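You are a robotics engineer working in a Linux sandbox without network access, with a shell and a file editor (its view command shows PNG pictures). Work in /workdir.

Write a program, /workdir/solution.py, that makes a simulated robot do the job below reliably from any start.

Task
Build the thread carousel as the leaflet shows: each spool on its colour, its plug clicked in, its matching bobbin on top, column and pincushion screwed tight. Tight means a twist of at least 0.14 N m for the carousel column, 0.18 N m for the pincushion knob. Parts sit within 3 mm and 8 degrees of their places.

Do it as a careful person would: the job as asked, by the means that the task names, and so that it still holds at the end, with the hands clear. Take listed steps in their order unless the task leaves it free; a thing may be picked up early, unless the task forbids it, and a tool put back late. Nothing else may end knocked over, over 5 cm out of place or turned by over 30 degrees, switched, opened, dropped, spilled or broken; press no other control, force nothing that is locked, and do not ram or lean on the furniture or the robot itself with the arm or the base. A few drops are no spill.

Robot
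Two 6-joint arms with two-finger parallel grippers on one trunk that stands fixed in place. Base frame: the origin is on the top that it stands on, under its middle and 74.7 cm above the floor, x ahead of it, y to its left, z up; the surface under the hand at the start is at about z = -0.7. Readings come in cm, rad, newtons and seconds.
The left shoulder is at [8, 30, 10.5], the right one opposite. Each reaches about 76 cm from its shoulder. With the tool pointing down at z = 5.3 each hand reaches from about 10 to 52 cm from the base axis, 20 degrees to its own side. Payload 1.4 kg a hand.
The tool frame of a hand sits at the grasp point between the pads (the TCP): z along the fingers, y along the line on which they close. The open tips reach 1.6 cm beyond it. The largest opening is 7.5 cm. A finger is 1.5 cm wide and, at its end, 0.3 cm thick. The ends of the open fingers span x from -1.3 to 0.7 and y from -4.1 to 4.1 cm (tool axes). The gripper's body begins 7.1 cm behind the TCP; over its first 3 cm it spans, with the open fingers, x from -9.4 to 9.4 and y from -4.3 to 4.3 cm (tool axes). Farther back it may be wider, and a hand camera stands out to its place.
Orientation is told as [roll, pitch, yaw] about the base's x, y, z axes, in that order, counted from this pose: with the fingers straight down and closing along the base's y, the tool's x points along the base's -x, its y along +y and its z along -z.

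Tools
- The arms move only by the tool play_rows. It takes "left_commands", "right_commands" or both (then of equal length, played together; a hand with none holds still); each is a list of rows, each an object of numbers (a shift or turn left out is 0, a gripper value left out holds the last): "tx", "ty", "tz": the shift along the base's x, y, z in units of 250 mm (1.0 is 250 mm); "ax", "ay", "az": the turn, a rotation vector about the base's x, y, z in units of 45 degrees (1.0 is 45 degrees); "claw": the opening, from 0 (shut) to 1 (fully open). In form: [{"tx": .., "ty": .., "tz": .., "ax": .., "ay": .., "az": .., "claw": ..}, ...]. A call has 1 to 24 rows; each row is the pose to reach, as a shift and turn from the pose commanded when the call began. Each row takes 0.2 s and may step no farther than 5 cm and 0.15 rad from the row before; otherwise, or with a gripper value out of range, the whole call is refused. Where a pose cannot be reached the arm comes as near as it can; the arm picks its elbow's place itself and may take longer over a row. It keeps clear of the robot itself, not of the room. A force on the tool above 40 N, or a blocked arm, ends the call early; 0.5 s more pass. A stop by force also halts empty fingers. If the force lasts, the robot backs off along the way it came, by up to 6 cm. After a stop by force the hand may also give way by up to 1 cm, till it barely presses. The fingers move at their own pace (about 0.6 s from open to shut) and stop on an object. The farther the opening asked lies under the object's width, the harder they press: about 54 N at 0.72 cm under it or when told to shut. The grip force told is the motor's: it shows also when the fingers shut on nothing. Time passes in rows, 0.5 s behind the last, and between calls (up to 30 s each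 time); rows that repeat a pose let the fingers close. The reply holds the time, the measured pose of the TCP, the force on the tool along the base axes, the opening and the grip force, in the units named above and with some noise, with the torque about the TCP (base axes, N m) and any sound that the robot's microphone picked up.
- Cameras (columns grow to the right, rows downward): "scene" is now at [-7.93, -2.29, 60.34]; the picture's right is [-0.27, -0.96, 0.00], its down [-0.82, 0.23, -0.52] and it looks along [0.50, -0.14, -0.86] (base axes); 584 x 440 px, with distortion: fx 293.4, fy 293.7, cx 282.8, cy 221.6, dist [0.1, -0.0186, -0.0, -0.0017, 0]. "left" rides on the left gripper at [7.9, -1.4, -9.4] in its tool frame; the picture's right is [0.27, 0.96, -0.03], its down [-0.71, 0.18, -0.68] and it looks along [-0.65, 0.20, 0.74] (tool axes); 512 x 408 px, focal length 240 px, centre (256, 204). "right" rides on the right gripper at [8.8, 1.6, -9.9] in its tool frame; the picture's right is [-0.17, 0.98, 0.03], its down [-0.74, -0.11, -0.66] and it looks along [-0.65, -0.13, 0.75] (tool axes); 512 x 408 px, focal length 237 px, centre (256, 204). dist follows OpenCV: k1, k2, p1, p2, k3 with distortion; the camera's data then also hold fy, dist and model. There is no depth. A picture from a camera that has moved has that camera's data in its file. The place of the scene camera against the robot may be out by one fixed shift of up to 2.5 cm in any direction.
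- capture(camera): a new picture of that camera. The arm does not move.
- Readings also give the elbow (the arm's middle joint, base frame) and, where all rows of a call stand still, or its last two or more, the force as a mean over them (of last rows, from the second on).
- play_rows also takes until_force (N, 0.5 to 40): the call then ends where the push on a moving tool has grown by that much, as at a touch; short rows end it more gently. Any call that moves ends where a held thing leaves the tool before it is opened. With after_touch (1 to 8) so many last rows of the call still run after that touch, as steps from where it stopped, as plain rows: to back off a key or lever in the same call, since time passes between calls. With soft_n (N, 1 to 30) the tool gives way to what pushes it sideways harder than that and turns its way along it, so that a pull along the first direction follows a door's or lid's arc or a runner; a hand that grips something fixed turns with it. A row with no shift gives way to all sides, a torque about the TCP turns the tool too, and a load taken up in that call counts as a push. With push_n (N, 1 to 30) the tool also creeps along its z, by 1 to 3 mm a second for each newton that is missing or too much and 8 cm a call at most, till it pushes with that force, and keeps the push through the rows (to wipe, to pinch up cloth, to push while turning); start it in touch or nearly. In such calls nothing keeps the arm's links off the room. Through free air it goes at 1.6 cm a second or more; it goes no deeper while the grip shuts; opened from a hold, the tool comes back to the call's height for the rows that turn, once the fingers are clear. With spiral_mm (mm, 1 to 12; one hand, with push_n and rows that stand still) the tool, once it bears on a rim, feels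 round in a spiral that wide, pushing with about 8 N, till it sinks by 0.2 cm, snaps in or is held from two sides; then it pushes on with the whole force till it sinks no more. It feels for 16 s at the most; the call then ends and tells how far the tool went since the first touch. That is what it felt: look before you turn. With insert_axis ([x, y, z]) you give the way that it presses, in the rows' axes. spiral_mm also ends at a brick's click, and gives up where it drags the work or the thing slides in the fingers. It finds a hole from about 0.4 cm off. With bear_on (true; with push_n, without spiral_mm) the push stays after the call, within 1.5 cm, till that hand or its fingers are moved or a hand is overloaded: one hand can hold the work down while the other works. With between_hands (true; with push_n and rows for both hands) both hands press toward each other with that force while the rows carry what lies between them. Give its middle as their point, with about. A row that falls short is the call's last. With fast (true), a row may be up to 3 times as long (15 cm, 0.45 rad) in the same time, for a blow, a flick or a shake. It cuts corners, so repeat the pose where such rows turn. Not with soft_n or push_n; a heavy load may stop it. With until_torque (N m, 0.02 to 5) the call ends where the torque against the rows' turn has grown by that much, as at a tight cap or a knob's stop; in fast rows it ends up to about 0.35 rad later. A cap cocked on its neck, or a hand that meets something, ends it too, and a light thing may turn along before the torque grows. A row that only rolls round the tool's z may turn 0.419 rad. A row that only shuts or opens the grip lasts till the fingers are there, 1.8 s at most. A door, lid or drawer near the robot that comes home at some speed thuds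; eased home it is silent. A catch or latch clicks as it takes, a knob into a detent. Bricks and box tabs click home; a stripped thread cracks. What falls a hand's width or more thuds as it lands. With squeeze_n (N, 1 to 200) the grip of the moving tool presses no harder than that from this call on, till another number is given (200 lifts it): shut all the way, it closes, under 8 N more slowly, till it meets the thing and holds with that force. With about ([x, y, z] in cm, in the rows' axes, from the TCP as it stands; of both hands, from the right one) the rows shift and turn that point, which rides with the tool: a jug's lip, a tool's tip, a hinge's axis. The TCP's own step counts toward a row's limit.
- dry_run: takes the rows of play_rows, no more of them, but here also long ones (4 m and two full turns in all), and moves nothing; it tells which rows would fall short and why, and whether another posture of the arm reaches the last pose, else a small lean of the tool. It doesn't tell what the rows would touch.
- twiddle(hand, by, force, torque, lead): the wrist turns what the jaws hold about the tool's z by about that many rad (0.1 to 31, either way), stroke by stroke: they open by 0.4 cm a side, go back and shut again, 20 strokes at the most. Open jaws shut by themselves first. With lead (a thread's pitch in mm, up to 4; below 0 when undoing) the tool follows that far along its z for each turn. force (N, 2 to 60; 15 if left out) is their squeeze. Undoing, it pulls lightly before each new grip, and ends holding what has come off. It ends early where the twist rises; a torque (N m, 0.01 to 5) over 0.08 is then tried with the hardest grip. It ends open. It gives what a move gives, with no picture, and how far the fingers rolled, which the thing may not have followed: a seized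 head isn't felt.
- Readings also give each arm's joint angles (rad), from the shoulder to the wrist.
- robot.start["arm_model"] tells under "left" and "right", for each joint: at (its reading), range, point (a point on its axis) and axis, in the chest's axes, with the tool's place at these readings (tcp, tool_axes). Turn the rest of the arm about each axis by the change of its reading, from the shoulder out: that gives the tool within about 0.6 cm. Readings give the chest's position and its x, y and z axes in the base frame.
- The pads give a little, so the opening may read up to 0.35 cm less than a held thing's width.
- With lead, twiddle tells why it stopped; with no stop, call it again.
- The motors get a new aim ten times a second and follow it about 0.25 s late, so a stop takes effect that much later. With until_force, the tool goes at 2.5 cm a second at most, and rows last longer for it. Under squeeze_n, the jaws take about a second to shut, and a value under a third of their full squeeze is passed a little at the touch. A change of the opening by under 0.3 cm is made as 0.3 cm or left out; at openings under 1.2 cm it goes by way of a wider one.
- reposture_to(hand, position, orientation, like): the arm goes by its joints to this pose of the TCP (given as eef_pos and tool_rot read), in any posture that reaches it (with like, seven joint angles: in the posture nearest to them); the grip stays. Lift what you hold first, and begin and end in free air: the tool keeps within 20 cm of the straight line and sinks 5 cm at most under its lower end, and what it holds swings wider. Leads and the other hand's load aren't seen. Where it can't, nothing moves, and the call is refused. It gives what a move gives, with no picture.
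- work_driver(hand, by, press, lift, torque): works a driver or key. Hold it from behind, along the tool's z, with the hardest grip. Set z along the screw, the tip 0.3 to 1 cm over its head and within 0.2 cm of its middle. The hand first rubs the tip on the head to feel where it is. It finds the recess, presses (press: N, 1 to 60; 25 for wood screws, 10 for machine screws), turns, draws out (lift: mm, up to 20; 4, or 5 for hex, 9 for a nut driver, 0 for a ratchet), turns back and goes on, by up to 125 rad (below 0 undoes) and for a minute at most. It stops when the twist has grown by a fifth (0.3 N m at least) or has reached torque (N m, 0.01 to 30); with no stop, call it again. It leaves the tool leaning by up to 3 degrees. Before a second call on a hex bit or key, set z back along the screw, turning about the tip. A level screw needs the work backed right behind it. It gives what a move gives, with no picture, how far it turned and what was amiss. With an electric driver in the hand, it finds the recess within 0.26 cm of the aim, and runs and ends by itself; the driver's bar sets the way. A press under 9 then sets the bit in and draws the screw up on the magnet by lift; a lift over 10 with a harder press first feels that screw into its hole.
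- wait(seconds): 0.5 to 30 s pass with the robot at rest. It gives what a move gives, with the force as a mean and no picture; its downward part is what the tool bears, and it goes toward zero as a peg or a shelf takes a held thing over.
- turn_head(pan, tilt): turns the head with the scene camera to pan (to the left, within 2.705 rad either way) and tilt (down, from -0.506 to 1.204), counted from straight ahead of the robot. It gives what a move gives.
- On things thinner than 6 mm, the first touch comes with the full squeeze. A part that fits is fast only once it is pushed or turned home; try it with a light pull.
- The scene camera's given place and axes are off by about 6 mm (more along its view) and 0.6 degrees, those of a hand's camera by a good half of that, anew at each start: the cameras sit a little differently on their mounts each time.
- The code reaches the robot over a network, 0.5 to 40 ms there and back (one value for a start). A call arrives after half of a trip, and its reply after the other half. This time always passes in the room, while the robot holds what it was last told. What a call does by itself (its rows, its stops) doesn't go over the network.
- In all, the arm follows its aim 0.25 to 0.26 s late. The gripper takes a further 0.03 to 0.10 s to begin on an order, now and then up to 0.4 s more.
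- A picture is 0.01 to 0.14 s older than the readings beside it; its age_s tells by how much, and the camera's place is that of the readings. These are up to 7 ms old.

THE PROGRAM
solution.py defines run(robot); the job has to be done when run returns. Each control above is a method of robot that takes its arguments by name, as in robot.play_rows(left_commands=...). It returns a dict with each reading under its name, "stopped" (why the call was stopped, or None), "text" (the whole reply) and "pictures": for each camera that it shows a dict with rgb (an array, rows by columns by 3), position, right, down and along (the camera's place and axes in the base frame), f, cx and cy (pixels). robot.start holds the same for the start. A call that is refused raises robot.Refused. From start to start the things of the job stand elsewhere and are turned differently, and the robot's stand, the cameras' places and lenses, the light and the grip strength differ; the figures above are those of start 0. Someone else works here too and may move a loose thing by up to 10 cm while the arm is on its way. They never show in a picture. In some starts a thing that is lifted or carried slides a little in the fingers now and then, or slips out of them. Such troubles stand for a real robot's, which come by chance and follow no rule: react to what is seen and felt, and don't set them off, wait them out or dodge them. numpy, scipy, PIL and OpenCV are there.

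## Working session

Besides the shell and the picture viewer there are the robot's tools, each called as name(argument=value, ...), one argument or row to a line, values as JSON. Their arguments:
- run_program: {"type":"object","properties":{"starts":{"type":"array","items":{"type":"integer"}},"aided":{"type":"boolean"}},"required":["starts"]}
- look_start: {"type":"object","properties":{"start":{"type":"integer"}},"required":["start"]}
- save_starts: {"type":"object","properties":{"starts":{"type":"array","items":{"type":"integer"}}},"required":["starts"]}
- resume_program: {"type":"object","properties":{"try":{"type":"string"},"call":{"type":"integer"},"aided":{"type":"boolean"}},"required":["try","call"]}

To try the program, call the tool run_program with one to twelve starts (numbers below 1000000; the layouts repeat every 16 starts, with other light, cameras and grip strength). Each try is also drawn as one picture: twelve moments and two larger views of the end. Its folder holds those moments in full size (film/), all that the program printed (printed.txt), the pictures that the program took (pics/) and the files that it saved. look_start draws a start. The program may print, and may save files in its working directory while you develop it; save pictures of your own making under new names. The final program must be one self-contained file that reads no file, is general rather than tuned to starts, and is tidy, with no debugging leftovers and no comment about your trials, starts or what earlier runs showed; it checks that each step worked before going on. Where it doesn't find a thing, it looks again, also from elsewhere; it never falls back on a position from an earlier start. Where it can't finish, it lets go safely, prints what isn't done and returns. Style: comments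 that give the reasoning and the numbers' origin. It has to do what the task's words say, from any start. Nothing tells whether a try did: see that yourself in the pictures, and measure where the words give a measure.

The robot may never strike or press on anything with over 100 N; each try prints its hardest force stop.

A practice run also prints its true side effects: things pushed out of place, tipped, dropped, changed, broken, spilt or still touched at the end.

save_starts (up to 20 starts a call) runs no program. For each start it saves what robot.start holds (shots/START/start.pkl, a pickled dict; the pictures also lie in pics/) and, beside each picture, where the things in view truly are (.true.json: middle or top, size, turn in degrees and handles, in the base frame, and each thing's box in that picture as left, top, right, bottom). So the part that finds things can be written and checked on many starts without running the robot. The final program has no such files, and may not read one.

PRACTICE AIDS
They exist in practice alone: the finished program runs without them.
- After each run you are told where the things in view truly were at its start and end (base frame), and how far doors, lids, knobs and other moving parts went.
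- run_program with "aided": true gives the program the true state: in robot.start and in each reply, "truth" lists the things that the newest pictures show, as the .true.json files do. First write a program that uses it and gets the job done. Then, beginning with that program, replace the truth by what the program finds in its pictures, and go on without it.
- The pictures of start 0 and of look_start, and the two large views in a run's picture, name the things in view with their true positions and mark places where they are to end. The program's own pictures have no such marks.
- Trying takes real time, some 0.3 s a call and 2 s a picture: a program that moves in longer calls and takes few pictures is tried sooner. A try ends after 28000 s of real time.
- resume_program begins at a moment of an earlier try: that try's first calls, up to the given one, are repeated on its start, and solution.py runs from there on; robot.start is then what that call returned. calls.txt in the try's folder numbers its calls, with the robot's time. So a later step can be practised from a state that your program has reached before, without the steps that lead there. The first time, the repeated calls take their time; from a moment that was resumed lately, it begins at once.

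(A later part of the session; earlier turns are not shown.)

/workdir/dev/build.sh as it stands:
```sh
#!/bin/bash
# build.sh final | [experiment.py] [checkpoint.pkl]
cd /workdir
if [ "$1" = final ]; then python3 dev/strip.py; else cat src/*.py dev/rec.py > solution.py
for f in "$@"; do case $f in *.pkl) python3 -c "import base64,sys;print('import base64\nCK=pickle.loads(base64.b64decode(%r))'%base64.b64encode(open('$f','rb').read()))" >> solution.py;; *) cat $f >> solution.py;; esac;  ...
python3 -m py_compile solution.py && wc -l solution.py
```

```bash
cd /workdir && cat src/80_hand.py src/90_build.py
```

```text
# ---------------------------------------------------------------- seeking, taking and putting down

def look_over(rig, spot, distance, avoid=None, slant=0.0):
    """A picture of a spot from above, by the nearer hand that can take one."""
    for arm, more in itertools.product(sorted(rig.arms, key=lambda arm: norm(arm.foot - spot)), (0, 6, 13)):
        arm.other.park()
        view = arm.look_at(spot, distance + more, avoid, slant)
        if view:
            return view
    raise NoWay('neither camera can look there')


def seek(rig, thing, views=()):
    """Looks for a missing thing, each time where it is likeliest: near its last place, and where no picture shows the mat."""
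    bench, spots, views = rig.bench, rig.mat_spots(), list(views)
    odds = 0.002 + 1 / (1 + (norm(spots - thing.last.p) / 11) ** 5) if thing.last else np.ones(len(spots))
    near = np.exp(-(norm(spots[:, None] - spots) / 8) ** 2)
    for view in views:
        odds[bench.covered(spots, view)] *= 0.15
    for k in range(20):
        best = (near @ odds).argmax()
        odds *= 1 - 0.5 * near[best]  # also if the spot can't be seen
        rays = sorted((spots[best] - view.pose.p for view in views), key=norm)
        with contextlib.suppress(Setback):
            views.append(look_over(rig, spots[best], 36 if thing is bench.base else 29, unit(rays[0]) if rays else None))
            odds[bench.covered(spots, views[-1])] *= 0.15
            bench.review(views[-1])
            bench.find_all(views[-1:], [thing])
            if thing.pose and not thing.paint:  # the edge of a shadow can pass for a pale thing, but not from near by
                bench.follow(thing, look_over(rig, thing.pose.p, 19), afresh=True)
        if thing.pose:
            note('SEEK', thing, k + 1, thing.score, thing.pose.p, thing.pose.axis, thing.last and thing.last.p)
            return views
    if thing is not bench.base:
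        thing.last = None  # the next search favours no place
    raise Setback(f'the {thing} is not to be found')


def hover(arm, pose, heights, gap=None):
    """Travels to above a pose, at the first of the heights that is in reach and free. The other arm makes way first."""
    postures = arm.postures([pose.shifted(height * EZ) for height in heights])
    able = arm.margin(postures) > 0.03
    if not able.any():
        raise NoWay(f'the {arm.side} arm does not reach there')
    arm.other.park()
    arm.travel(postures[able][np.minimum(arm.clearance(postures[able], arm.rig.obstacles(), gap), 0.8).argmax()], gap)


def look_round(arm):
    """A picture before the hand goes down, to see that the things round it still stand where the plan has them."""
    view = arm.look()
    for thing in arm.rig.bench.review(view):
        raise Setback(f'the {thing} has been moved')
    return view


def pick(grasp):
    arm, thing, bench = grasp.arm, grasp.thing, grasp.arm.rig.bench
    hover(arm, grasp.hand(thing.pose), (6, 4, 3), grasp.grip.gap)
    for lift in (2.2, 0):
        bench.follow(thing, look_round(arm) if lift else arm.look())
        if not arm.can_do(arm.line(grasp.hand(thing.pose), 0.8)):
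            raise NoWay(f'the {arm.side} arm is in its own way at the {thing}')
        arm.settle(grasp.hand(thing.pose).shifted(lift * EZ))
    note('at grasp', (arm.pose.inv @ thing.pose).p - grasp.grip.p)
    arm.fingers(0, 200)
    note('gap', arm.gap, arm.value('gripper_force'))
    thing.leave()
    if arm.gap < 0.3 * PINCH[thing.kind][2]:
        arm.fingers(grasp.grip.gap)
        raise Setback(f'the fingers missed the {thing}')
    # The pads centre it and square it; along them it stays as it was.
    grip = arm.pose.inv @ thing.last
    axis = unit(grip.axis * [1, 0, 1] + grasp.grip.axis * EY)
    arm.held, arm.planned = thing, grasp.grip
    arm.grip = Pose((grip.p[0], grasp.grip.p[1], grip.p[2]), swing(grasp.grip.axis, axis) @ grasp.grip.R)
    arm.glide(arm.pose.shifted(3 * EZ))


def see_grip(arm, view):
    """Measures how the thing lies in the fingers. One picture can't tell how far off it is, so that is kept."""
    hand, shape, view = view.pose @ arm.camera.inv, arm.held.shape, view.past(arm.rig.bench.solids())
    was, axes = hand @ arm.grip, hand.R @ swing(EZ, unit((arm.grip.p - arm.camera.p) * [1, 0, 1]))
    if view.share(shape, was) < 0.3:
        return
    slid = view.search(shape, [was.turned(angle * DEG * axes[:, 1], hand(0.9 * EZ)) for angle in range(-24, 25, 6)],
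                       np.outer(np.arange(-1.2, 1.21, 0.06), axes[:, 0]))[0][1]
    kept, slid = (fit([view], shape, pose, [0.08, 0.05, 0, 0.05, 0.1, 0.05], axes=axes, reaches=(4, 3, 2, 1.5, 1.5))
                  for pose in (was, slid))
    pose = slid if view.scores(shape, slid)[0] > max(view.scores(shape, kept)[0] + 0.12, 0.5) else kept
    note('SLID' if pose is slid or norm(pose.p - was.p) > .12 else 'grip', arm.held, view.scores(shape, kept)[0], view.scores(shape, slid)[0], (pose.p - was.p) @ hand.R, turn_of(swing(was.axis, pose.axis)) @ hand.R / DEG, arm.gap)
    arm.grip = hand.inv @ Pose(pose.p, swing(was.axis, pose.axis) @ was.R)


def let_go(arm):
    arm.held = None
    arm.fingers(arm.planned.gap)
    arm.glide(arm.pose.shifted(3 * EZ), 0.8)


def put_down(grasp, pose):
    arm, thing = grasp.arm, grasp.thing
    hand = grasp.hand(pose)
    hover(arm, hand, (3,))
    see_grip(arm, look_round(arm))
    hand = grounded(thing, hand @ arm.grip) @ arm.grip.inv
    arm.settle(hand.shifted(0.3 * EZ))
    arm.sink(hand.shifted(-0.2 * EZ))
    thing.pose, tipped = pose, abs(pose.axis[2] - thing.last.axis[2]) > 0.1
    let_go(arm)
    if tipped:
        thing.leave()


def set_aside(arm):
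    """Puts what a hand holds back on the mat, lying as it lay."""
    thing, solids = arm.held, arm.rig.obstacles()
    ways = [(grasp, pose) for pose in stopovers(arm.rig, thing, thing.last, [arm], solids)
            for grasp in grasps(arm, thing, pose, [arm.planned], 3, solids).values()]
    if not ways:
        raise NoWay(f'there is no place to put the {thing} down')
    put_down(*min(ways, key=lambda way: way[0].cost))


def recover(rig):
    """After a setback: draws the hands up out of the work and empties them."""
    for arm in rig.arms:
        if arm.held and arm.held.seat:  # it stays on its post: a plug would pull its spool off
            arm.held = None
        if not arm.held and arm.value('gripper_force') > 3:
            arm.fingers(arm.gap + 1.6)
        if arm.clearance(arm.posture[None], rig.obstacles(), load=arm.load())[0] < 2:
            arm.draw_up(3.5)
    if not rig.bench.base.pose:
        seek(rig, rig.bench.base)
    for arm in rig.arms:
        if arm.held:
            set_aside(arm)


# ---------------------------------------------------------------- building

# For each kind, its height over the seat (cm) where it meets its post, where it is surely past the post's chamfer, and
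# where only the thread or the click is left.
DEPTHS = {'column': (1.15, 0.8, 0.5), 'spool': (2.4, 1.95, 0), 'plug': (1.44, 1.0, 0.45), 'bobbin': (1.3, 0.85, 0),
          'thimble': (1.6, 1.1, 0), 'dish': (1.45, 1.0, 0), 'knob': (1.05, 0.9, 0.7)}
PITCH = 0.125  # both studs are M8


class Slot:
    """A part's place on the carousel, on top of another part or at a point of the base's deck."""

    def __init__(self, kind, paint=None, at=None, under=None, over=0.0):
        self.kind, self.paint, self.under = kind, paint, under
        self.foot = at if under is None else under.foot + over * EZ
        self.seat = Pose(self.foot + KINDS[kind][0].height / 2 * EZ)
        self.depth, self.entered, self.short = DEPTHS[kind]
        self.thing, self.done = None, False

    def __str__(self):
        return f'{self.paint} {self.kind}' if self.paint else self.kind

    @property
    def spool(self):
        """The slot of the spool that this one rides on, if any."""
        return self.under and (self.under if self.under.kind == 'spool' else self.under.spool)

    @property
    def height(self):
        """How far its thing is over the seat."""
        return self.thing.seat.p[2] - self.seat.p[2]

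    def vacate(self, bench):
        self.thing.leave()
        bench.seat(self.thing, None)
        self.thing, self.done = None, False

    def takes(self, thing):
        return thing.kind == self.kind and not thing.seat and (self.kind not in ('spool', 'bobbin') or thing.paint == self.paint)


def leaflet_steps(paints):
    """The slots in the leaflet's order, given the colours of the base's discs."""
    column = Slot('column', at=DECK * EZ)
    spools = [Slot('spool', paint, at=post) for paint, post in zip(paints, POSTS[1:])]
    plugs = [Slot('plug', spool.paint, under=spool, over=4.5 - 1.44) for spool in spools]
    bobbins = [Slot('bobbin', plug.paint, under=plug, over=2.4) for plug in plugs]
    dish = Slot('dish', under=column, over=8.8)
    return [column, *spools, *plugs, *bobbins, Slot('thimble', at=POSTS[0]), dish, Slot('knob', under=dish, over=0.4)]


def see_carousel(arm):
    view = arm.look()
    arm.rig.bench.follow_carousel(view)
    return view


def measure(slot, view, highest=FAR):
    """Checks that a slot's thing is on its post and notes how high it sits. Bad news is checked from other sides."""
    rig, thing = view.arm.rig, slot.thing
    for looks_left in (2, 1, 0):
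        score, pose = rig.bench.sighted(thing, slot.seat, view, 0.05, slot.depth)
        there, height = (score or 0) > 0.33, max(pose.p[2] - slot.seat.p[2], 0)  # an empty post scores up to 0.25
        note('height', slot, score or 0.0, pose.p[2] - slot.seat.p[2])
        if there and height < highest or not looks_left:
            break
        view = look_over(rig, pose.p, 22, unit(pose.p - view.pose.p), slant=0.8)
        rig.bench.follow_carousel(view)
    if not there:
        slot.vacate(rig.bench)
        raise Setback(f'the {thing} is not on its post')
    rig.bench.seat(thing, slot.seat.shifted(height * EZ))
    if height > highest:
        if not slot.short:  # it has stuck on the way down, so it is to be taken off and put on again
            slot.vacate(rig.bench)
            thing.pose = thing.last
        slot.done = False
        raise Setback(f'the {slot} sits {10 * height:.0f} mm too high')
    return view


def fit_on(grasp, slot):
    """Lowers the held thing onto its post as far as it goes in this grip, and lets go."""
    arm, thing, bench = grasp.arm, grasp.thing, grasp.arm.rig.bench
    foot, clear = thing.shape.at(0), slot.depth + 0.4
    seat = square(bench.base.pose @ slot.seat, grasp.across)

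    def hand(height):
        return seat.shifted(height * EZ) @ arm.grip.inv

    def offset():
        return (arm.pose @ arm.grip)(foot) - seat(foot)

    def lower(height):
        """Whether it goes down to a height. A plug's stem is a tight fit that takes some 6 N."""
        for stir in (0, 0.25):  # where it stands on the post's chamfer, a small circle lets it drop
            arm.sink(hand(height - stir - 0.45 * (thing.kind != 'plug')), stir)
            if thing.kind == 'plug':
                arm.push(arm.postures([hand(height - 0.2)])[0], 8)
            note('lower', stir, offset(), height, arm.value('ft_force'))
            if norm(offset()[:2]) > 0.8:
                raise Setback(f'the {thing} has gone down beside its post')
            if offset()[2] < height:
                return True
        return False

    hover(arm, hand(clear), (2.5, 1.6, 0.8))
    # Thing and post are lined up in one picture. Its error lies along the line of sight, so that is where to try next.
    for dodge in (0, 0, -0.16, 0.16, 0, -0.32, 0.32):
        for tries_left in (3, 2, 1, 0):
            view = see_carousel(arm)
            see_grip(arm, view)
            seat = square(bench.base.pose @ slot.seat, grasp.across)
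            if slot.spool:  # it has a millimetre of play on its pin
                score, spool = bench.sighted(slot.spool.thing, slot.spool.seat, view, 0.1, 0)
                if score is not None and score < 0.2:
                    slot.spool.done = False
                    raise Setback(f'the {slot.spool} does not show in its place')
                seat.p[:2] = spool.p[:2]
            seat.p += dodge * unit((seat.p - view.pose.p) * [1, 1, 0])
            note('align', dodge, offset() - clear * EZ, (arm.pose @ arm.grip).axis, err(arm))
            if arm.pose.angle_to(hand(clear)) > 0.1:  # it has turned in the fingers
                if hand_costs(arm, [hand(slot.short)], arm.gap + 1.6, clear, seat.p, arm.rig.obstacles())[0] == np.inf:
                    raise Setback(f'the {thing} has turned too far in the fingers')
            elif not tries_left or norm(offset()[:2]) < 0.1 and abs(offset()[2] - clear) < 0.3:
                break
            arm.settle(hand(clear))
        if lower(slot.entered):
            break
        arm.settle(hand(clear))
    else:
        raise Setback(f'the {thing} does not go onto its post')
    bench.seat(thing, slot.seat.shifted(slot.short * EZ))
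    slot.thing = thing
    if offset()[2] > slot.short + 0.2:
        lower(slot.short + 0.25)
    if thing.kind == 'plug':
        arm.push(arm.posture, 0)
    let_go(arm)


def press(rig, slot):
    """Holds a plug by its pin and pushes on its collar until it clicks."""
    plug, solids, gap = slot.thing, rig.obstacles([slot.thing]), 2.2
    hands = [square(plug.pose, across) @ grip_of(plug, lean, height=3.05).inv
             for lean in (0, -10, -20, -30) for across in heading(np.arange(24) * 15 * DEG)]
    options = []
    for arm in rig.arms:
        # The wrist's motors are weak, so the push has to pass close by their axes.
        levers = [norm(arm.chain.jacobian(q, arm.chain.tool(q)[0])[3:, 2]) for q in arm.postures(hands)]
        costs = hand_costs(arm, hands, gap, 2.5, plug.pose.p, solids) + 0.15 * np.array(levers)
        options.append((costs.min(), arm, plug.pose.inv @ hands[costs.argmin()]))
    cost, arm, hold = min(options, key=lambda option: option[0])
    note('press', cost, arm.side)
    if cost == np.inf:
        raise NoWay(f'neither hand can press the {slot}')
    hover(arm, plug.pose @ hold, (3.5, 2.5), gap)
    measure(slot, see_carousel(arm))
    arm.settle(plug.pose @ hold)
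    arm.fingers(0, 200)
    start = arm.aimed
    for force in range(12, 43, 5):  # push fits take up to 25 N, and the joints' friction eats a fifth
        with contextlib.suppress(Setback):  # the robot takes the click for the plug's leaving the fingers, and stops
            arm.push(start, force)
        note('push', force, arm.gap, arm.value('ft_force'), arm.pose.p - (plug.pose @ hold).p, rig.sounds)
        if rig.clicked:
            break
    arm.push(start, 0)
    arm.fingers(gap)
    arm.glide(arm.pose.shifted(2.5 * EZ))
    measure(slot, see_carousel(arm), 0.3 if rig.clicked else 0.08)


def stroke_for(rig, thing):
    """The arm, grip and clockwise run of finger directions that turn a thing on the middle stud farthest at one go."""
    best, solids, yaws = (0, None), rig.obstacles([thing]), np.arange(72, 0, -1) * 5 * DEG
    for arm, lean in itertools.product(rig.arms, (0, -10, -20, -30, -40, -50)):
        grip = grip_of(thing, lean, height=8.45 if thing.kind == 'column' else None)
        hands = [square(thing.pose, across) @ grip.inv for across in heading(yaws)]
        costs = hand_costs(arm, hands, PINCH[thing.kind][2], 0.3, thing.pose.p, solids, watched=False)
        first = costs.argmax()
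        good = np.r_[np.roll(costs < 2.2, -first), False]
        ends = np.nonzero(~good)[0]
        k = np.diff(ends).argmax()
        run = yaws[first] - np.arange(ends[k] + 1, ends[k + 1] - 3) * 5 * DEG  # the last 15 degrees are for tightening
        worth = min(len(run), 36) + 0.3 * lean - 0.1 * norm(thing.pose.p - arm.foot)
        if len(run) > 10 and (best[1] is None or worth > best[0]):
            entry = square(thing.pose, heading(run.mean())).shifted(4 * EZ) @ grip.inv
            if arm.margin(arm.postures([entry]))[0] > 0.04:
                best = (worth, (arm, grip, run))
    if best[1] is None:
        raise NoWay(f'neither hand can turn the {thing}')
    return best[1]


def screw(rig, slot):
    """Turns the column or the knob down its stud, stroke by stroke, and tightens it."""
    thing, gap = slot.thing, PINCH[slot.kind][2]
    arm, grip, yaws = stroke_for(rig, thing)
    first, middle, last = yaws[0], yaws.mean(), yaws[-1]
    note('stroke', arm.side, grip.axis, np.ptp(yaws) / DEG)

    def hand(yaw):
        return square(thing.pose, heading(yaw)) @ grip.inv

    def yaw():
        return middle + wrap(np.arctan2(arm.pose.R[1, 1], arm.pose.R[0, 1]) - middle)

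    def arc(start, end, step):
        return [hand(angle) for angle in np.linspace(start, end, int(abs(end - start) / step) + 2)]

    def tighten():
        """Whether steps of 2 degrees with the hardest grip bring the twist up to twice what is asked."""
        start, twists = yaw(), []
        arm.fingers(0, 200)
        for step in range(1, 8):
            arm.follow([arm.pose, hand(start - 0.03 * step)])
            twists.append(arm.twist())
            note('tighten', twists[-1], arm.value('moment'), ((arm.aimed - arm.posture) * 1000).round())
            if twists[-1] > 0.36 and step > 1:
                return True
        return np.mean(twists[-3:]) > 0.27  # the base turned along; that still is half as much again as is asked

    hover(arm, hand(middle), (4,), gap)
    measure(slot, see_carousel(arm))
    arm.settle(hand(middle))
    for stroke in range(int(2 * np.pi * (slot.height + 0.3) / PITCH / (first - last)) + 3):
        arm.follow(arc(yaw(), first, 0.3), fast=True)
        if stroke % 3 == 0:
            measure(slot, see_carousel(arm))
        arm.settle(hand(first))
        arm.fingers(0, 36 / thing.shape.radius)  # with a friction of 0.45, the pads then slip at about 0.3 N m
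        with contextlib.suppress(Setback):  # the stop at the seat
            arm.follow(arc(first, last, 0.13), until_torque=0.25)
        note('turned', (first - yaw()) / DEG, arm.gap, arm.value('gripper_force'), arm.twist())
        rig.bench.seat(thing, slot.seat.shifted(max(slot.height - PITCH * (first - yaw()) / 2 / np.pi, 0) * EZ))
        tight = (yaw() > last + 0.035 or slot.height == 0) and tighten()
        arm.fingers(gap)
        if tight:
            break
    arm.follow(arc(yaw(), middle, 0.3), fast=True)
    arm.glide(hand(middle).shifted(4 * EZ), 0.8)
    measure(slot, see_carousel(arm), 0.22)
    if not tight:
        raise Setback(f'the {thing} is not screwed home')


def fill(rig, slot):
    """Brings a part to its slot and fastens it there."""
    bench = rig.bench
    thing = slot.thing or min(filter(slot.takes, bench.things), key=lambda thing: (thing.setbacks, not thing.pose))
    try:
        for _ in range(6):
            if slot.thing:
                break
            if not thing.pose:
                seek(rig, thing)
            if thing.kind == 'plug' or not thing.as_usual(thing.pose):  # which end is which shows only from close above
                bench.follow(thing, look_over(rig, thing.pose.p, 19), afresh=True)
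            goal = (bench.base.pose @ slot.seat).shifted(slot.short * EZ)
            take, place, stopover = next_carry(rig, thing, goal, slot.depth + 1.3 - slot.short) or make_room(rig, thing)
            pick(take)
            if stopover:
                put_down(place, stopover)
            else:
                rig.sounds.clear()
                fit_on(place, slot)
        if not slot.thing:
            raise Setback(f'the {thing} gets no nearer to its place')
        if slot.kind == 'plug':
            press(rig, slot)
        elif slot.short:
            screw(rig, slot)
        else:
            measure(slot, see_carousel(min(rig.arms, key=lambda arm: norm(arm.pose.p - thing.pose.p))), 0.25)
    except Setback:
        thing.setbacks += 1
        raise
    bench.seat(thing, slot.seat)
    slot.done = True


def inspect(rig, slots):
    """A last look at the top part of each stack, which can only be right if those under it are."""
    view = look_over(rig, rig.bench.base.pose(6 * EZ), 24, slant=0.7)
    rig.bench.follow_carousel(view)
    for slot in slots:
        if not any(other.under is slot for other in slots):
            view = measure(slot, view, 0.35)


def build(rig, slots):
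    """Works on the first slot that isn't done, with the hands drawn back and emptied after each setback."""
    setbacks, upset = collections.Counter(), False
    while slot := next((slot for slot in slots if not slot.done), None):
        try:
            if upset:
                recover(rig)
            checkpoint(rig, slot, slots)
            fill(rig, slot)
            upset = False
            if all(slot.done for slot in slots):
                inspect(rig, slots)
        except Setback as setback:
            note('SETBACK', setback)
            setbacks[slot], upset = setbacks[slot] + 1, True
            if setbacks[slot] == 8:
                raise
            print(f'Setback: {setback}.')


def run(robot):
    rig, slots = Rig(robot), leaflet_steps(THREADS)
    try:
        views = rig.set_up()
        rig.bench.find_all(views, rig.bench.things)
        for thing in rig.bench.things:
            if not thing.pose:  # what isn't known can't be kept clear of
                with contextlib.suppress(Setback):
                    views = seek(rig, thing, views)
        if not rig.bench.base.pose:
            raise Setback('the base is not to be found')
        slots = leaflet_steps(rig.bench.disc_paints(views))
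        build(rig, slots)
    except Setback as setback:
        print(f'Stopped: {setback}.')
        with contextlib.suppress(Setback):
            recover(rig)
    for arm in rig.arms:
        with contextlib.suppress(Setback):
            arm.park()
    undone = [str(slot) for slot in slots if not slot.done]
    print(f'Not done: {", ".join(undone)}.' if undone else 'The carousel is built.')
```

```bash
cd /workdir && cat dev/rec.py dev/s dev/n; sleep 330; cat tmp/dryA.txt tmp/dryB.txt
```

```text
# ---- dev only
import pickle, time, traceback, sys
np.set_printoptions(precision=2, suppress=True, linewidth=220)
class Recorder:
    def __init__(s, robot):
        s.robot, s.start, s.Refused, s.n = robot, robot.start, robot.Refused, 0
        s.f = open('log.pkl', 'wb'); pickle.dump(dict(robot.start), s.f); s.truth = robot.start.get('truth'); s.t=0
        s.known = set(robot.start) | {'text', 'pictures', 'stopped', 'truth', 'taken'}
    def __getattr__(s, name):
        def call(**kw):
            t=time.time()
            try: r = getattr(s.robot, name)(**kw)
            except s.Refused as e:
                pickle.dump((name, kw, str(e)), s.f); s.f.flush(); s.n += 1
                note('REFUSED', name, str(e)[:200]); raise
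            finally: s.t+=time.time()-t
            s.n += 1
            pickle.dump((name, kw, dict(r)), s.f); s.f.flush()
            if r.get('truth'): s.truth = r['truth']
            ex = {k: v for k, v in r.items() if k not in s.known and 'joints allow' not in k and 'mean force' not in k and 'so far' not in k}
            if name == 'dry_run': ex = {k: v for k, v in ex.items() if 'short' in k}
            if ex or r.get('stopped'): note('   reply', name, r.get('stopped'), str(ex)[:300])
            return r
        return call
NOTES = None; REC = None; RIG = [None]
def note(*a):
    t = RIG[0].state['clock'] if RIG[0] else 0
    print(f'[{REC.n if REC else 0} {t:.0f}s]', *[round(float(x), 3) if isinstance(x, (float, np.floating)) else x for x in a], file=NOTES or sys.stdout, flush=True)
_init = Rig.__init__
def _i(self, robot): self.state = dict(robot.start); RIG[0] = self; _init(self, robot)
Rig.__init__ = _i
_run = globals().get('run')
def run(robot):
    global NOTES, REC
    NOTES = open('notes.txt', 'w'); REC = Recorder(robot); t = time.time()
    try: globals().get('experiment', _run)(REC)
    except Exception: note(traceback.format_exc()); print(traceback.format_exc()[-150:])
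    _flush(); print(f'real {time.time()-t:.0f} in calls {REC.t:.0f} cpu {time.process_time():.0f} calls {REC.n}')
def tr(name, k=None):
    T = [t for t in REC.truth or [] if t['name'].endswith(name)]
    if len(T) > 1: T = [t for t in T if t['centre'][2] > 3]
    return [(t['centre'], t['yaw'], t['tilt']) for t in T]
SHOW = []
_look = Arm.look
def _l(self):
    v = _look(self); _flush(); SHOW.append((v, REC.n)); return v
def _flush():
    while SHOW:
        v, n = SHOW.pop(); rig = RIG[0]; a = v.arm
        with open('views.pkl', 'ab') as f: pickle.dump((n, a.side, _pp(v.pose), v.anchored, v.posture, dump(rig)), f)
        im = cv2.resize((255 * (v.rgb[..., ::-1] / 255) ** .75).astype(np.uint8), None, fx=2, fy=2, interpolation=cv2.INTER_CUBIC)
        items = [(t.shape, t.pose, (0, 0, 255)) for t in rig.bench.things if t.pose] + ([(a.held.shape, v.pose @ a.camera.inv @ a.grip, (255, 0, 255))] if a.held else [])
        for shape, pose, c in items:
            if unit(pose.p - v.pose.p) @ v.pose.axis > .2:
                P, uv, _ = v.trace(shape, pose)
                for x, y in np.round(uv[v.shows(P)] * 2 + .5).astype(int) if len(P) else (): im[y, x] = c
        cv2.imwrite(f'v{n:04d}.jpg', im, [cv2.IMWRITE_JPEG_QUALITY, 92, cv2.IMWRITE_JPEG_SAMPLING_FACTOR, cv2.IMWRITE_JPEG_SAMPLING_FACTOR_444])
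_call = Rig.call
def _c(self, name, **k): _flush(); return _call(self, name, **k)
Arm.look = _l; Rig.call = _c
def _pp(x): return None if x is None else (x.p, x.R)
def _up(x): return None if x is None else Pose(*x)
def dump(rig):
    return dict(stand=_pp(rig.stand), leaflet=_pp(rig.leaflet), state={k: v for k, v in rig.state.items() if k not in ('pictures', 'truth')},
        arms=[dict(aim=_pp(a.aim), mount=_pp(a.mount), residue=_pp(a.residue), camera=_pp(a.camera), grip=_pp(a.grip), offsets=a.offsets, 
                   chain=vars(a.chain), records=[(q, _pp(h)) for q, h in a.records], held=a.held and rig.bench.things.index(a.held)) for a in rig.arms],
        things=[{k: (('P', _pp(v)) if isinstance(v, Pose) else v) for k, v in vars(t).items() if k not in ('shape', 'tilts', 'drawn')} for t in rig.bench.things],
        extra=getattr(rig, 'extra', None))
def checkpoint(rig, label='', slots=None):
    if slots: rig.extra = [s.paint for s in slots[1:5]], [(s.thing and rig.bench.things.index(s.thing), s.done) for s in slots]
    n = REC.n + globals().get('CK', {}).get('n', 0)
    pickle.dump(dict(dump(rig), n=n), open(f'ck{n:04d}.pkl', 'wb')); note('CHECKPOINT', n, label)
def restore(robot, D=None):
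    D = D or CK; rig = Rig.__new__(Rig); RIG[0] = rig
    rig.robot, rig.state, rig.sounds, rig.stand, rig.leaflet = robot, {**D['state'], **{k: v for k, v in robot.start.items() if k != 'arm_model'}}, [], _up(D['stand']), _up(D['leaflet'])
    rig.bench = Bench(rig); rig.arms = []; rig.extra = D['extra']
    for t, d in zip(rig.bench.things, D['things']):
        for k, v in d.items(): setattr(t, k, _up(v[1]) if isinstance(v, tuple) and v[:1] == ('P',) else v)
    for side, d in zip(('left', 'right'), D['arms']):
        a = Arm.__new__(Arm); a.rig, a.side, a.inward, a.shapes = rig, side, 1 if side == 'right' else -1, {}
        a.chain = Chain.__new__(Chain); vars(a.chain).update(d['chain'])
        for k in ('aim', 'mount', 'residue', 'camera', 'grip'): setattr(a, k, _up(d[k]))
        a.planned = a.grip; a.offsets, a.sure, a.records = d['offsets'], False, [(q, _up(h)) for q, h in d['records']]
        a.held = None if d['held'] is None else rig.bench.things[d['held']]; rig.arms.append(a)
    rig.chance = np.random.default_rng(0)
    for t in rig.bench.fitted:
        if rig.bench.base.pose: rig.bench.seat(t, t.seat)
    return rig

def err(arm):
    """true less believed place of the held thing, against the base"""
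    T = REC and REC.truth or []; rig = arm.rig; b = [t for t in T if t['name'] == 'carousel base']; p = (arm.pose @ arm.grip).p - rig.bench.base.pose.p - 2.2 * EZ
    E = [rig.stand.R @ np.subtract(t['centre'], b[0]['centre']) - p for t in T if b and t['name'].endswith(arm.held.kind)]
    return ('err', min(E, key=norm))[1] if E else ''
def resume(robot, upto=99):
    rig = restore(robot); slots = leaflet_steps(rig.extra[0])
    for s, (k, d) in zip(slots, rig.extra[1]): s.thing, s.done = k and rig.bench.things[k], d
    build(rig, slots[:upto])
    for a in rig.arms: a.park()
#!/usr/bin/env python3
"""only the unusual notes of runs"""
import sys,re,glob
for r in sys.argv[1:]:
  for d in sorted(glob.glob(f'/workdir/runs/{r}*')):
    print('==',d.split('/')[-1]); slot=''; al=0; shown=0
    for l in open(d+'/notes.txt'):
        l=re.sub(r' +',' ',l.strip()).replace('[ ','[').replace(' ]',']').replace('np.float64','').replace('array',''); m=re.match(r'\[(\d+) (\d+)s\] (.*)',l)
        if not m: print(l[:160]); continue
        n,t,b=m.groups(); w=b.split(); f=[float(x) for x in re.findall(r'-?\d+\.?\d*(?:e-?\d+)?',b)]; k=w[0]; show=False
        if k=='CHECKPOINT': slot=' '.join(w[2:])
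        elif k=='plan': show=not f or f[0]>4 or 'inf' in b
        elif k=='grip': show=f[0]<.4 or max(map(abs,f[5:8]))>4
        elif k=='align': show=f[0]!=0 and f[0]!=al or len(f)>9 and max(map(abs,f[7:10]))>.22; al=f[0]
        elif k=='lower': show=f[3]>f[4]+.1 and not f[0] or max(abs(f[1]),abs(f[2]))>.4
        elif k=='height': show=f[0]<.45
        elif k=='follow': show=f[0]<.42 or max(map(abs,f[1:3]))>.4 or f[4]>12 or 'False' in b
        elif k=='carousel': show=f[0]<.55 or 'False' in b and max(map(abs,f[1:4]))>.4
        elif k=='sighted': show=f[0]<.4
        elif k=='at': show=max(map(abs,f))>.3
        elif k=='push': show=f[0]>25
        elif k=='reply': show=not b.endswith("None {'stops so far': 1}") and "'snap'" not in b and 'torque grew' not in b and 'dry_run' not in b
        elif k in('gap','press','stroke','turned'): pass
        elif k=='tighten': show=f[0]>.55
        elif k=='settle': show=f[0]>0 and max(map(abs,f[1:4]))>.35
        else: show=True
        shown+=show
        if show and shown<40: print(n,re.sub(r'(\.\d\d)\d+',r'\1',re.sub(r'\b0\.','.',b))[:130], '@'+slot if k in('align','lower','carousel','UNSETTLED','at','reply') else '')
#!/bin/bash
# notes of a run, compact:  n RUN [grep -v pattern]
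d=$(ls -d /workdir/runs/$1* | tail -1); grep -v -E "${2:-^$}" $d/notes.txt | sed 's/  */ /g; s/\[ /[/g; s/ \]/]/g; s/\b0\././g' | cut -c1-${W:-170}
L0 rygb 860s cpu39 co3.1r100> co1.7r60 Sr-10/210 sp1.1r-30 sp2.0r-30 sp2.6l30 sp1.1r-10 pl3.0r90> pl1.9r60 pl3.4r90> pl2.0r60 pl4.0r110> pl2.6l60 pl3.6r-110> pl2.3l60 bo1.2r-20 bo1.5r-20 bo1.6l-30 bo1.1r-10 th1.6r-30 di0.9r-20 kn1.0r-20 Sr-10/170
L1 rygb 826s cpu34 co2.0r60 Sl-10/210 sp1.2r-10 sp1.4l-20 sp1.1l-10 sp1.2l-10 pl3.2r-110> pl2.0l60 pl5.6r-110> pl4.3l60(1.0,3.3) pl4.3r90> pl2.8r60 pl2.8r60 bo1.1l-20 bo1.0l-20 bo1.0l-10 bo1.0l-10 th1.9r20 di1.1r-10 kn0.9r-20 Sl-10/170
L2 rygb 897s cpu42 co3.3l-80> co2.0l60 Sl-10/205 sp1.2l0 sp2.2r-10> sp1.1l-10 sp1.3l-10 sp1.4l-30 pl3.6r-120> pl2.2l60 pl4.4r100> pl3.2l60(1.0,2.2) pl7.4l90> pl6.1l-65(0.8,5.3) pl3.7r90> pl2.5l60 bo1.1l-20 bo1.9l20 bo1.4l-10 bo1.1l-20 th1.3l-30 di1.2l-20 kn1.1l-20 Sl-20/140
L3 rygb 819s cpu49 co2.0r60 Sl-10/170 sp1.4l-10 sp1.6l-10 sp1.6l20 sp1.1l-20 pl4.6r107> pl2.4r60 pl9.3r-97s26>(3.5,1.4) pl5.4r-60(1.7,3.7) pl4.1r-75> pl2.2l60 pl2.5l60 bo1.2l-20 bo1.5l-20 bo1.2l-20 bo1.1l-20 th1.3l-20 di1.2r-20 kn1.5r-20 Sl-20/120
L4 rygb 812s cpu26 co2.5r60 Sr-10/210 sp1.1r-20 sp2.3l-20 sp2.5r20 sp1.1l-20 pl3.0r60 pl2.2r60 pl3.4r-100> pl2.2l60 pl3.2r-110> pl2.0l60 bo1.3l-20 bo1.4r-20 bo1.2r-10 bo1.4l-20 th1.4r20 di1.1r-20 kn1.2l-20 Sr-20/145
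L5 rygb 890s cpu44 co3.1r110> co1.8r60 Sr-10/210 sp1.1r-20 sp2.1r20 sp1.6l10 sp1.1l-20 pl4.1r-65> pl2.1r60 pl3.4r100> pl2.0r60 pl3.3r-100> pl2.1l60 pl3.2r-100> pl2.0l60 bo1.0r-20 bo1.9l-30 bo1.7l20 bo1.1l-20 th1.2r-30 di1.4r-30 kn1.2l-30 Sr-20/135
L6 rygb 873s cpu37 co3.2r90> co2.0l60 Sl-10/205 sp1.2l0 sp1.6l-10 sp1.3l0 sp2.0l-30 pl3.8r80> pl2.5l60 pl4.4r-100> pl3.0r60 pl4.0r90> pl2.8l60 pl2.3l60 bo1.1l-10 bo1.0l-20 bo1.5l-10 bo1.1l-20 th1.5l-30 di2.0r-10> di1.0l-20 kn0.9l-20 Sl-10/150
L7 rygb 862s cpu32 co2.1r60 Sr-20/145 sp1.9l-10 sp2.1l-20 sp1.7l20 sp2.6r20 pl2.4r60 pl3.9l110> pl2.4r60 P1.4 pl3.3r-100> pl2.2l60 P1.4 pl3.3r-100> pl2.1l60 bo1.3l-20 bo1.6l-20 bo1.3l-20 bo1.0l-20 th1.3l-30 di1.1r-20 kn1.2l-30 Sr-20/110
L8 rygb 846s cpu29 co4.5r-110>(2.0,0.5) co2.2l60 Sr-10/175 sp1.5r-30 sp2.8l-10> sp1.7r-10 sp2.5l-40 sp1.5l-20 pl6.3r97> pl4.4r-60(1.7,2.7) pl4.0r-90> pl2.6r60 pl3.1r60(0.9,2.2) pl2.4r60 bo2.6r-40 bo1.8r-20 bo1.7l-30 bo1.1r-20 th1.2r-30 di1.0r-20 kn2.5r-20 Sr-20/125
L9 rygb 887s cpu40 co2.9l50 Sl-20/150 sp1.6l10 sp1.2r-20 sp3.2l-10> sp2.1r30 sp2.6l30 pl3.1l90> pl2.0l60 pl3.8r-100> pl2.7l60 pl4.0r-100> pl2.7r60 P1.5 pl3.9l80> pl2.2l60 P1.3 bo1.2l-20 bo1.2l-20 bo1.4l-20 bo1.3l-20 th1.3l-30 di1.5r-30 kn1.1l-20 Sl-30/130
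L11 rygb 853s cpu44 co3.7r80> co1.7r60 Sr0/220 sp1.1r-20 sp1.5r-20 sp1.2r-10 sp3.5r-40> sp1.0r-10 pl3.8r94> pl1.9r60 pl3.8r-100> pl2.2r60 pl3.5r-110> pl2.4l60 pl2.1r60 bo1.2l-20 bo1.6l-20 bo1.2l-20 bo0.9r-10 th1.2r20 di1.0r-20 kn1.1r-20 Sr-10/185
L12 rygb 885s cpu35 co2.8r100> co1.7r60 Sr-10/195 sp1.4l-10 sp2.1l-10 sp1.6l20 sp2.5r30 pl3.7r-100> pl2.3r60 pl3.1r90> pl2.0r60 pl3.6r-120> pl2.4l60 pl2.3r60 bo1.2r-20 bo1.3l-20 bo1.2l-20 bo1.0l-20 th1.4r20 di1.0r-20 kn1.1l-20 Sr-20/125
L13 rygb 906s cpu50 co3.2r90> co1.7r60 Sr-10/210 sp1.4r-10 sp2.3l20 sp1.2l-20 sp1.8l-20 pl3.6l-100> pl2.4r60 pl4.3r80> pl2.9l60 pl3.5r-100> pl2.2r60 pl5.3r109s53>(2.3,1.8) pl1.9r60 bo2.4l0> bo1.3r-20 bo1.2r-20 bo1.1l-20 bo1.4l-20 th1.3r-30 di0.9r-20 kn1.5r-20 Sr-20/140
L14 rygb 823s cpu31 co2.3r60 Sl-10/160 sp1.1r-20 sp2.0l-10 sp2.4l30 sp1.5l-20 pl3.7r110> pl2.3r60 pl4.1r-100> pl2.6r60 pl3.0l60 P1.6 pl3.9r110> pl2.5l60 bo1.1l-20 bo1.5l-20 bo2.2r-20 bo1.3l-20 th1.3l-20 di1.4r-20 kn1.1l-20 Sl-20/120
L15 rygb 854s cpu36 co2.9r-100> co1.7l60 Sl0/225 sp1.3l-10 sp1.2l0 sp1.0l-10 sp1.2l-10 pl3.3r-100> pl1.9l60 pl3.5r-110> pl2.1l60 pl3.6r60(1.4,2.2) pl4.4l90> pl3.1r60(0.7,2.4) bo1.1l-10 bo1.1l-20 bo1.2l-20 bo1.9l-30 th1.5l10 di2.0r-30 kn1.0l-20 Sl-10/170
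```

```bash
cd /workdir && dev/build.sh
```

```text
2250 solution.py
```

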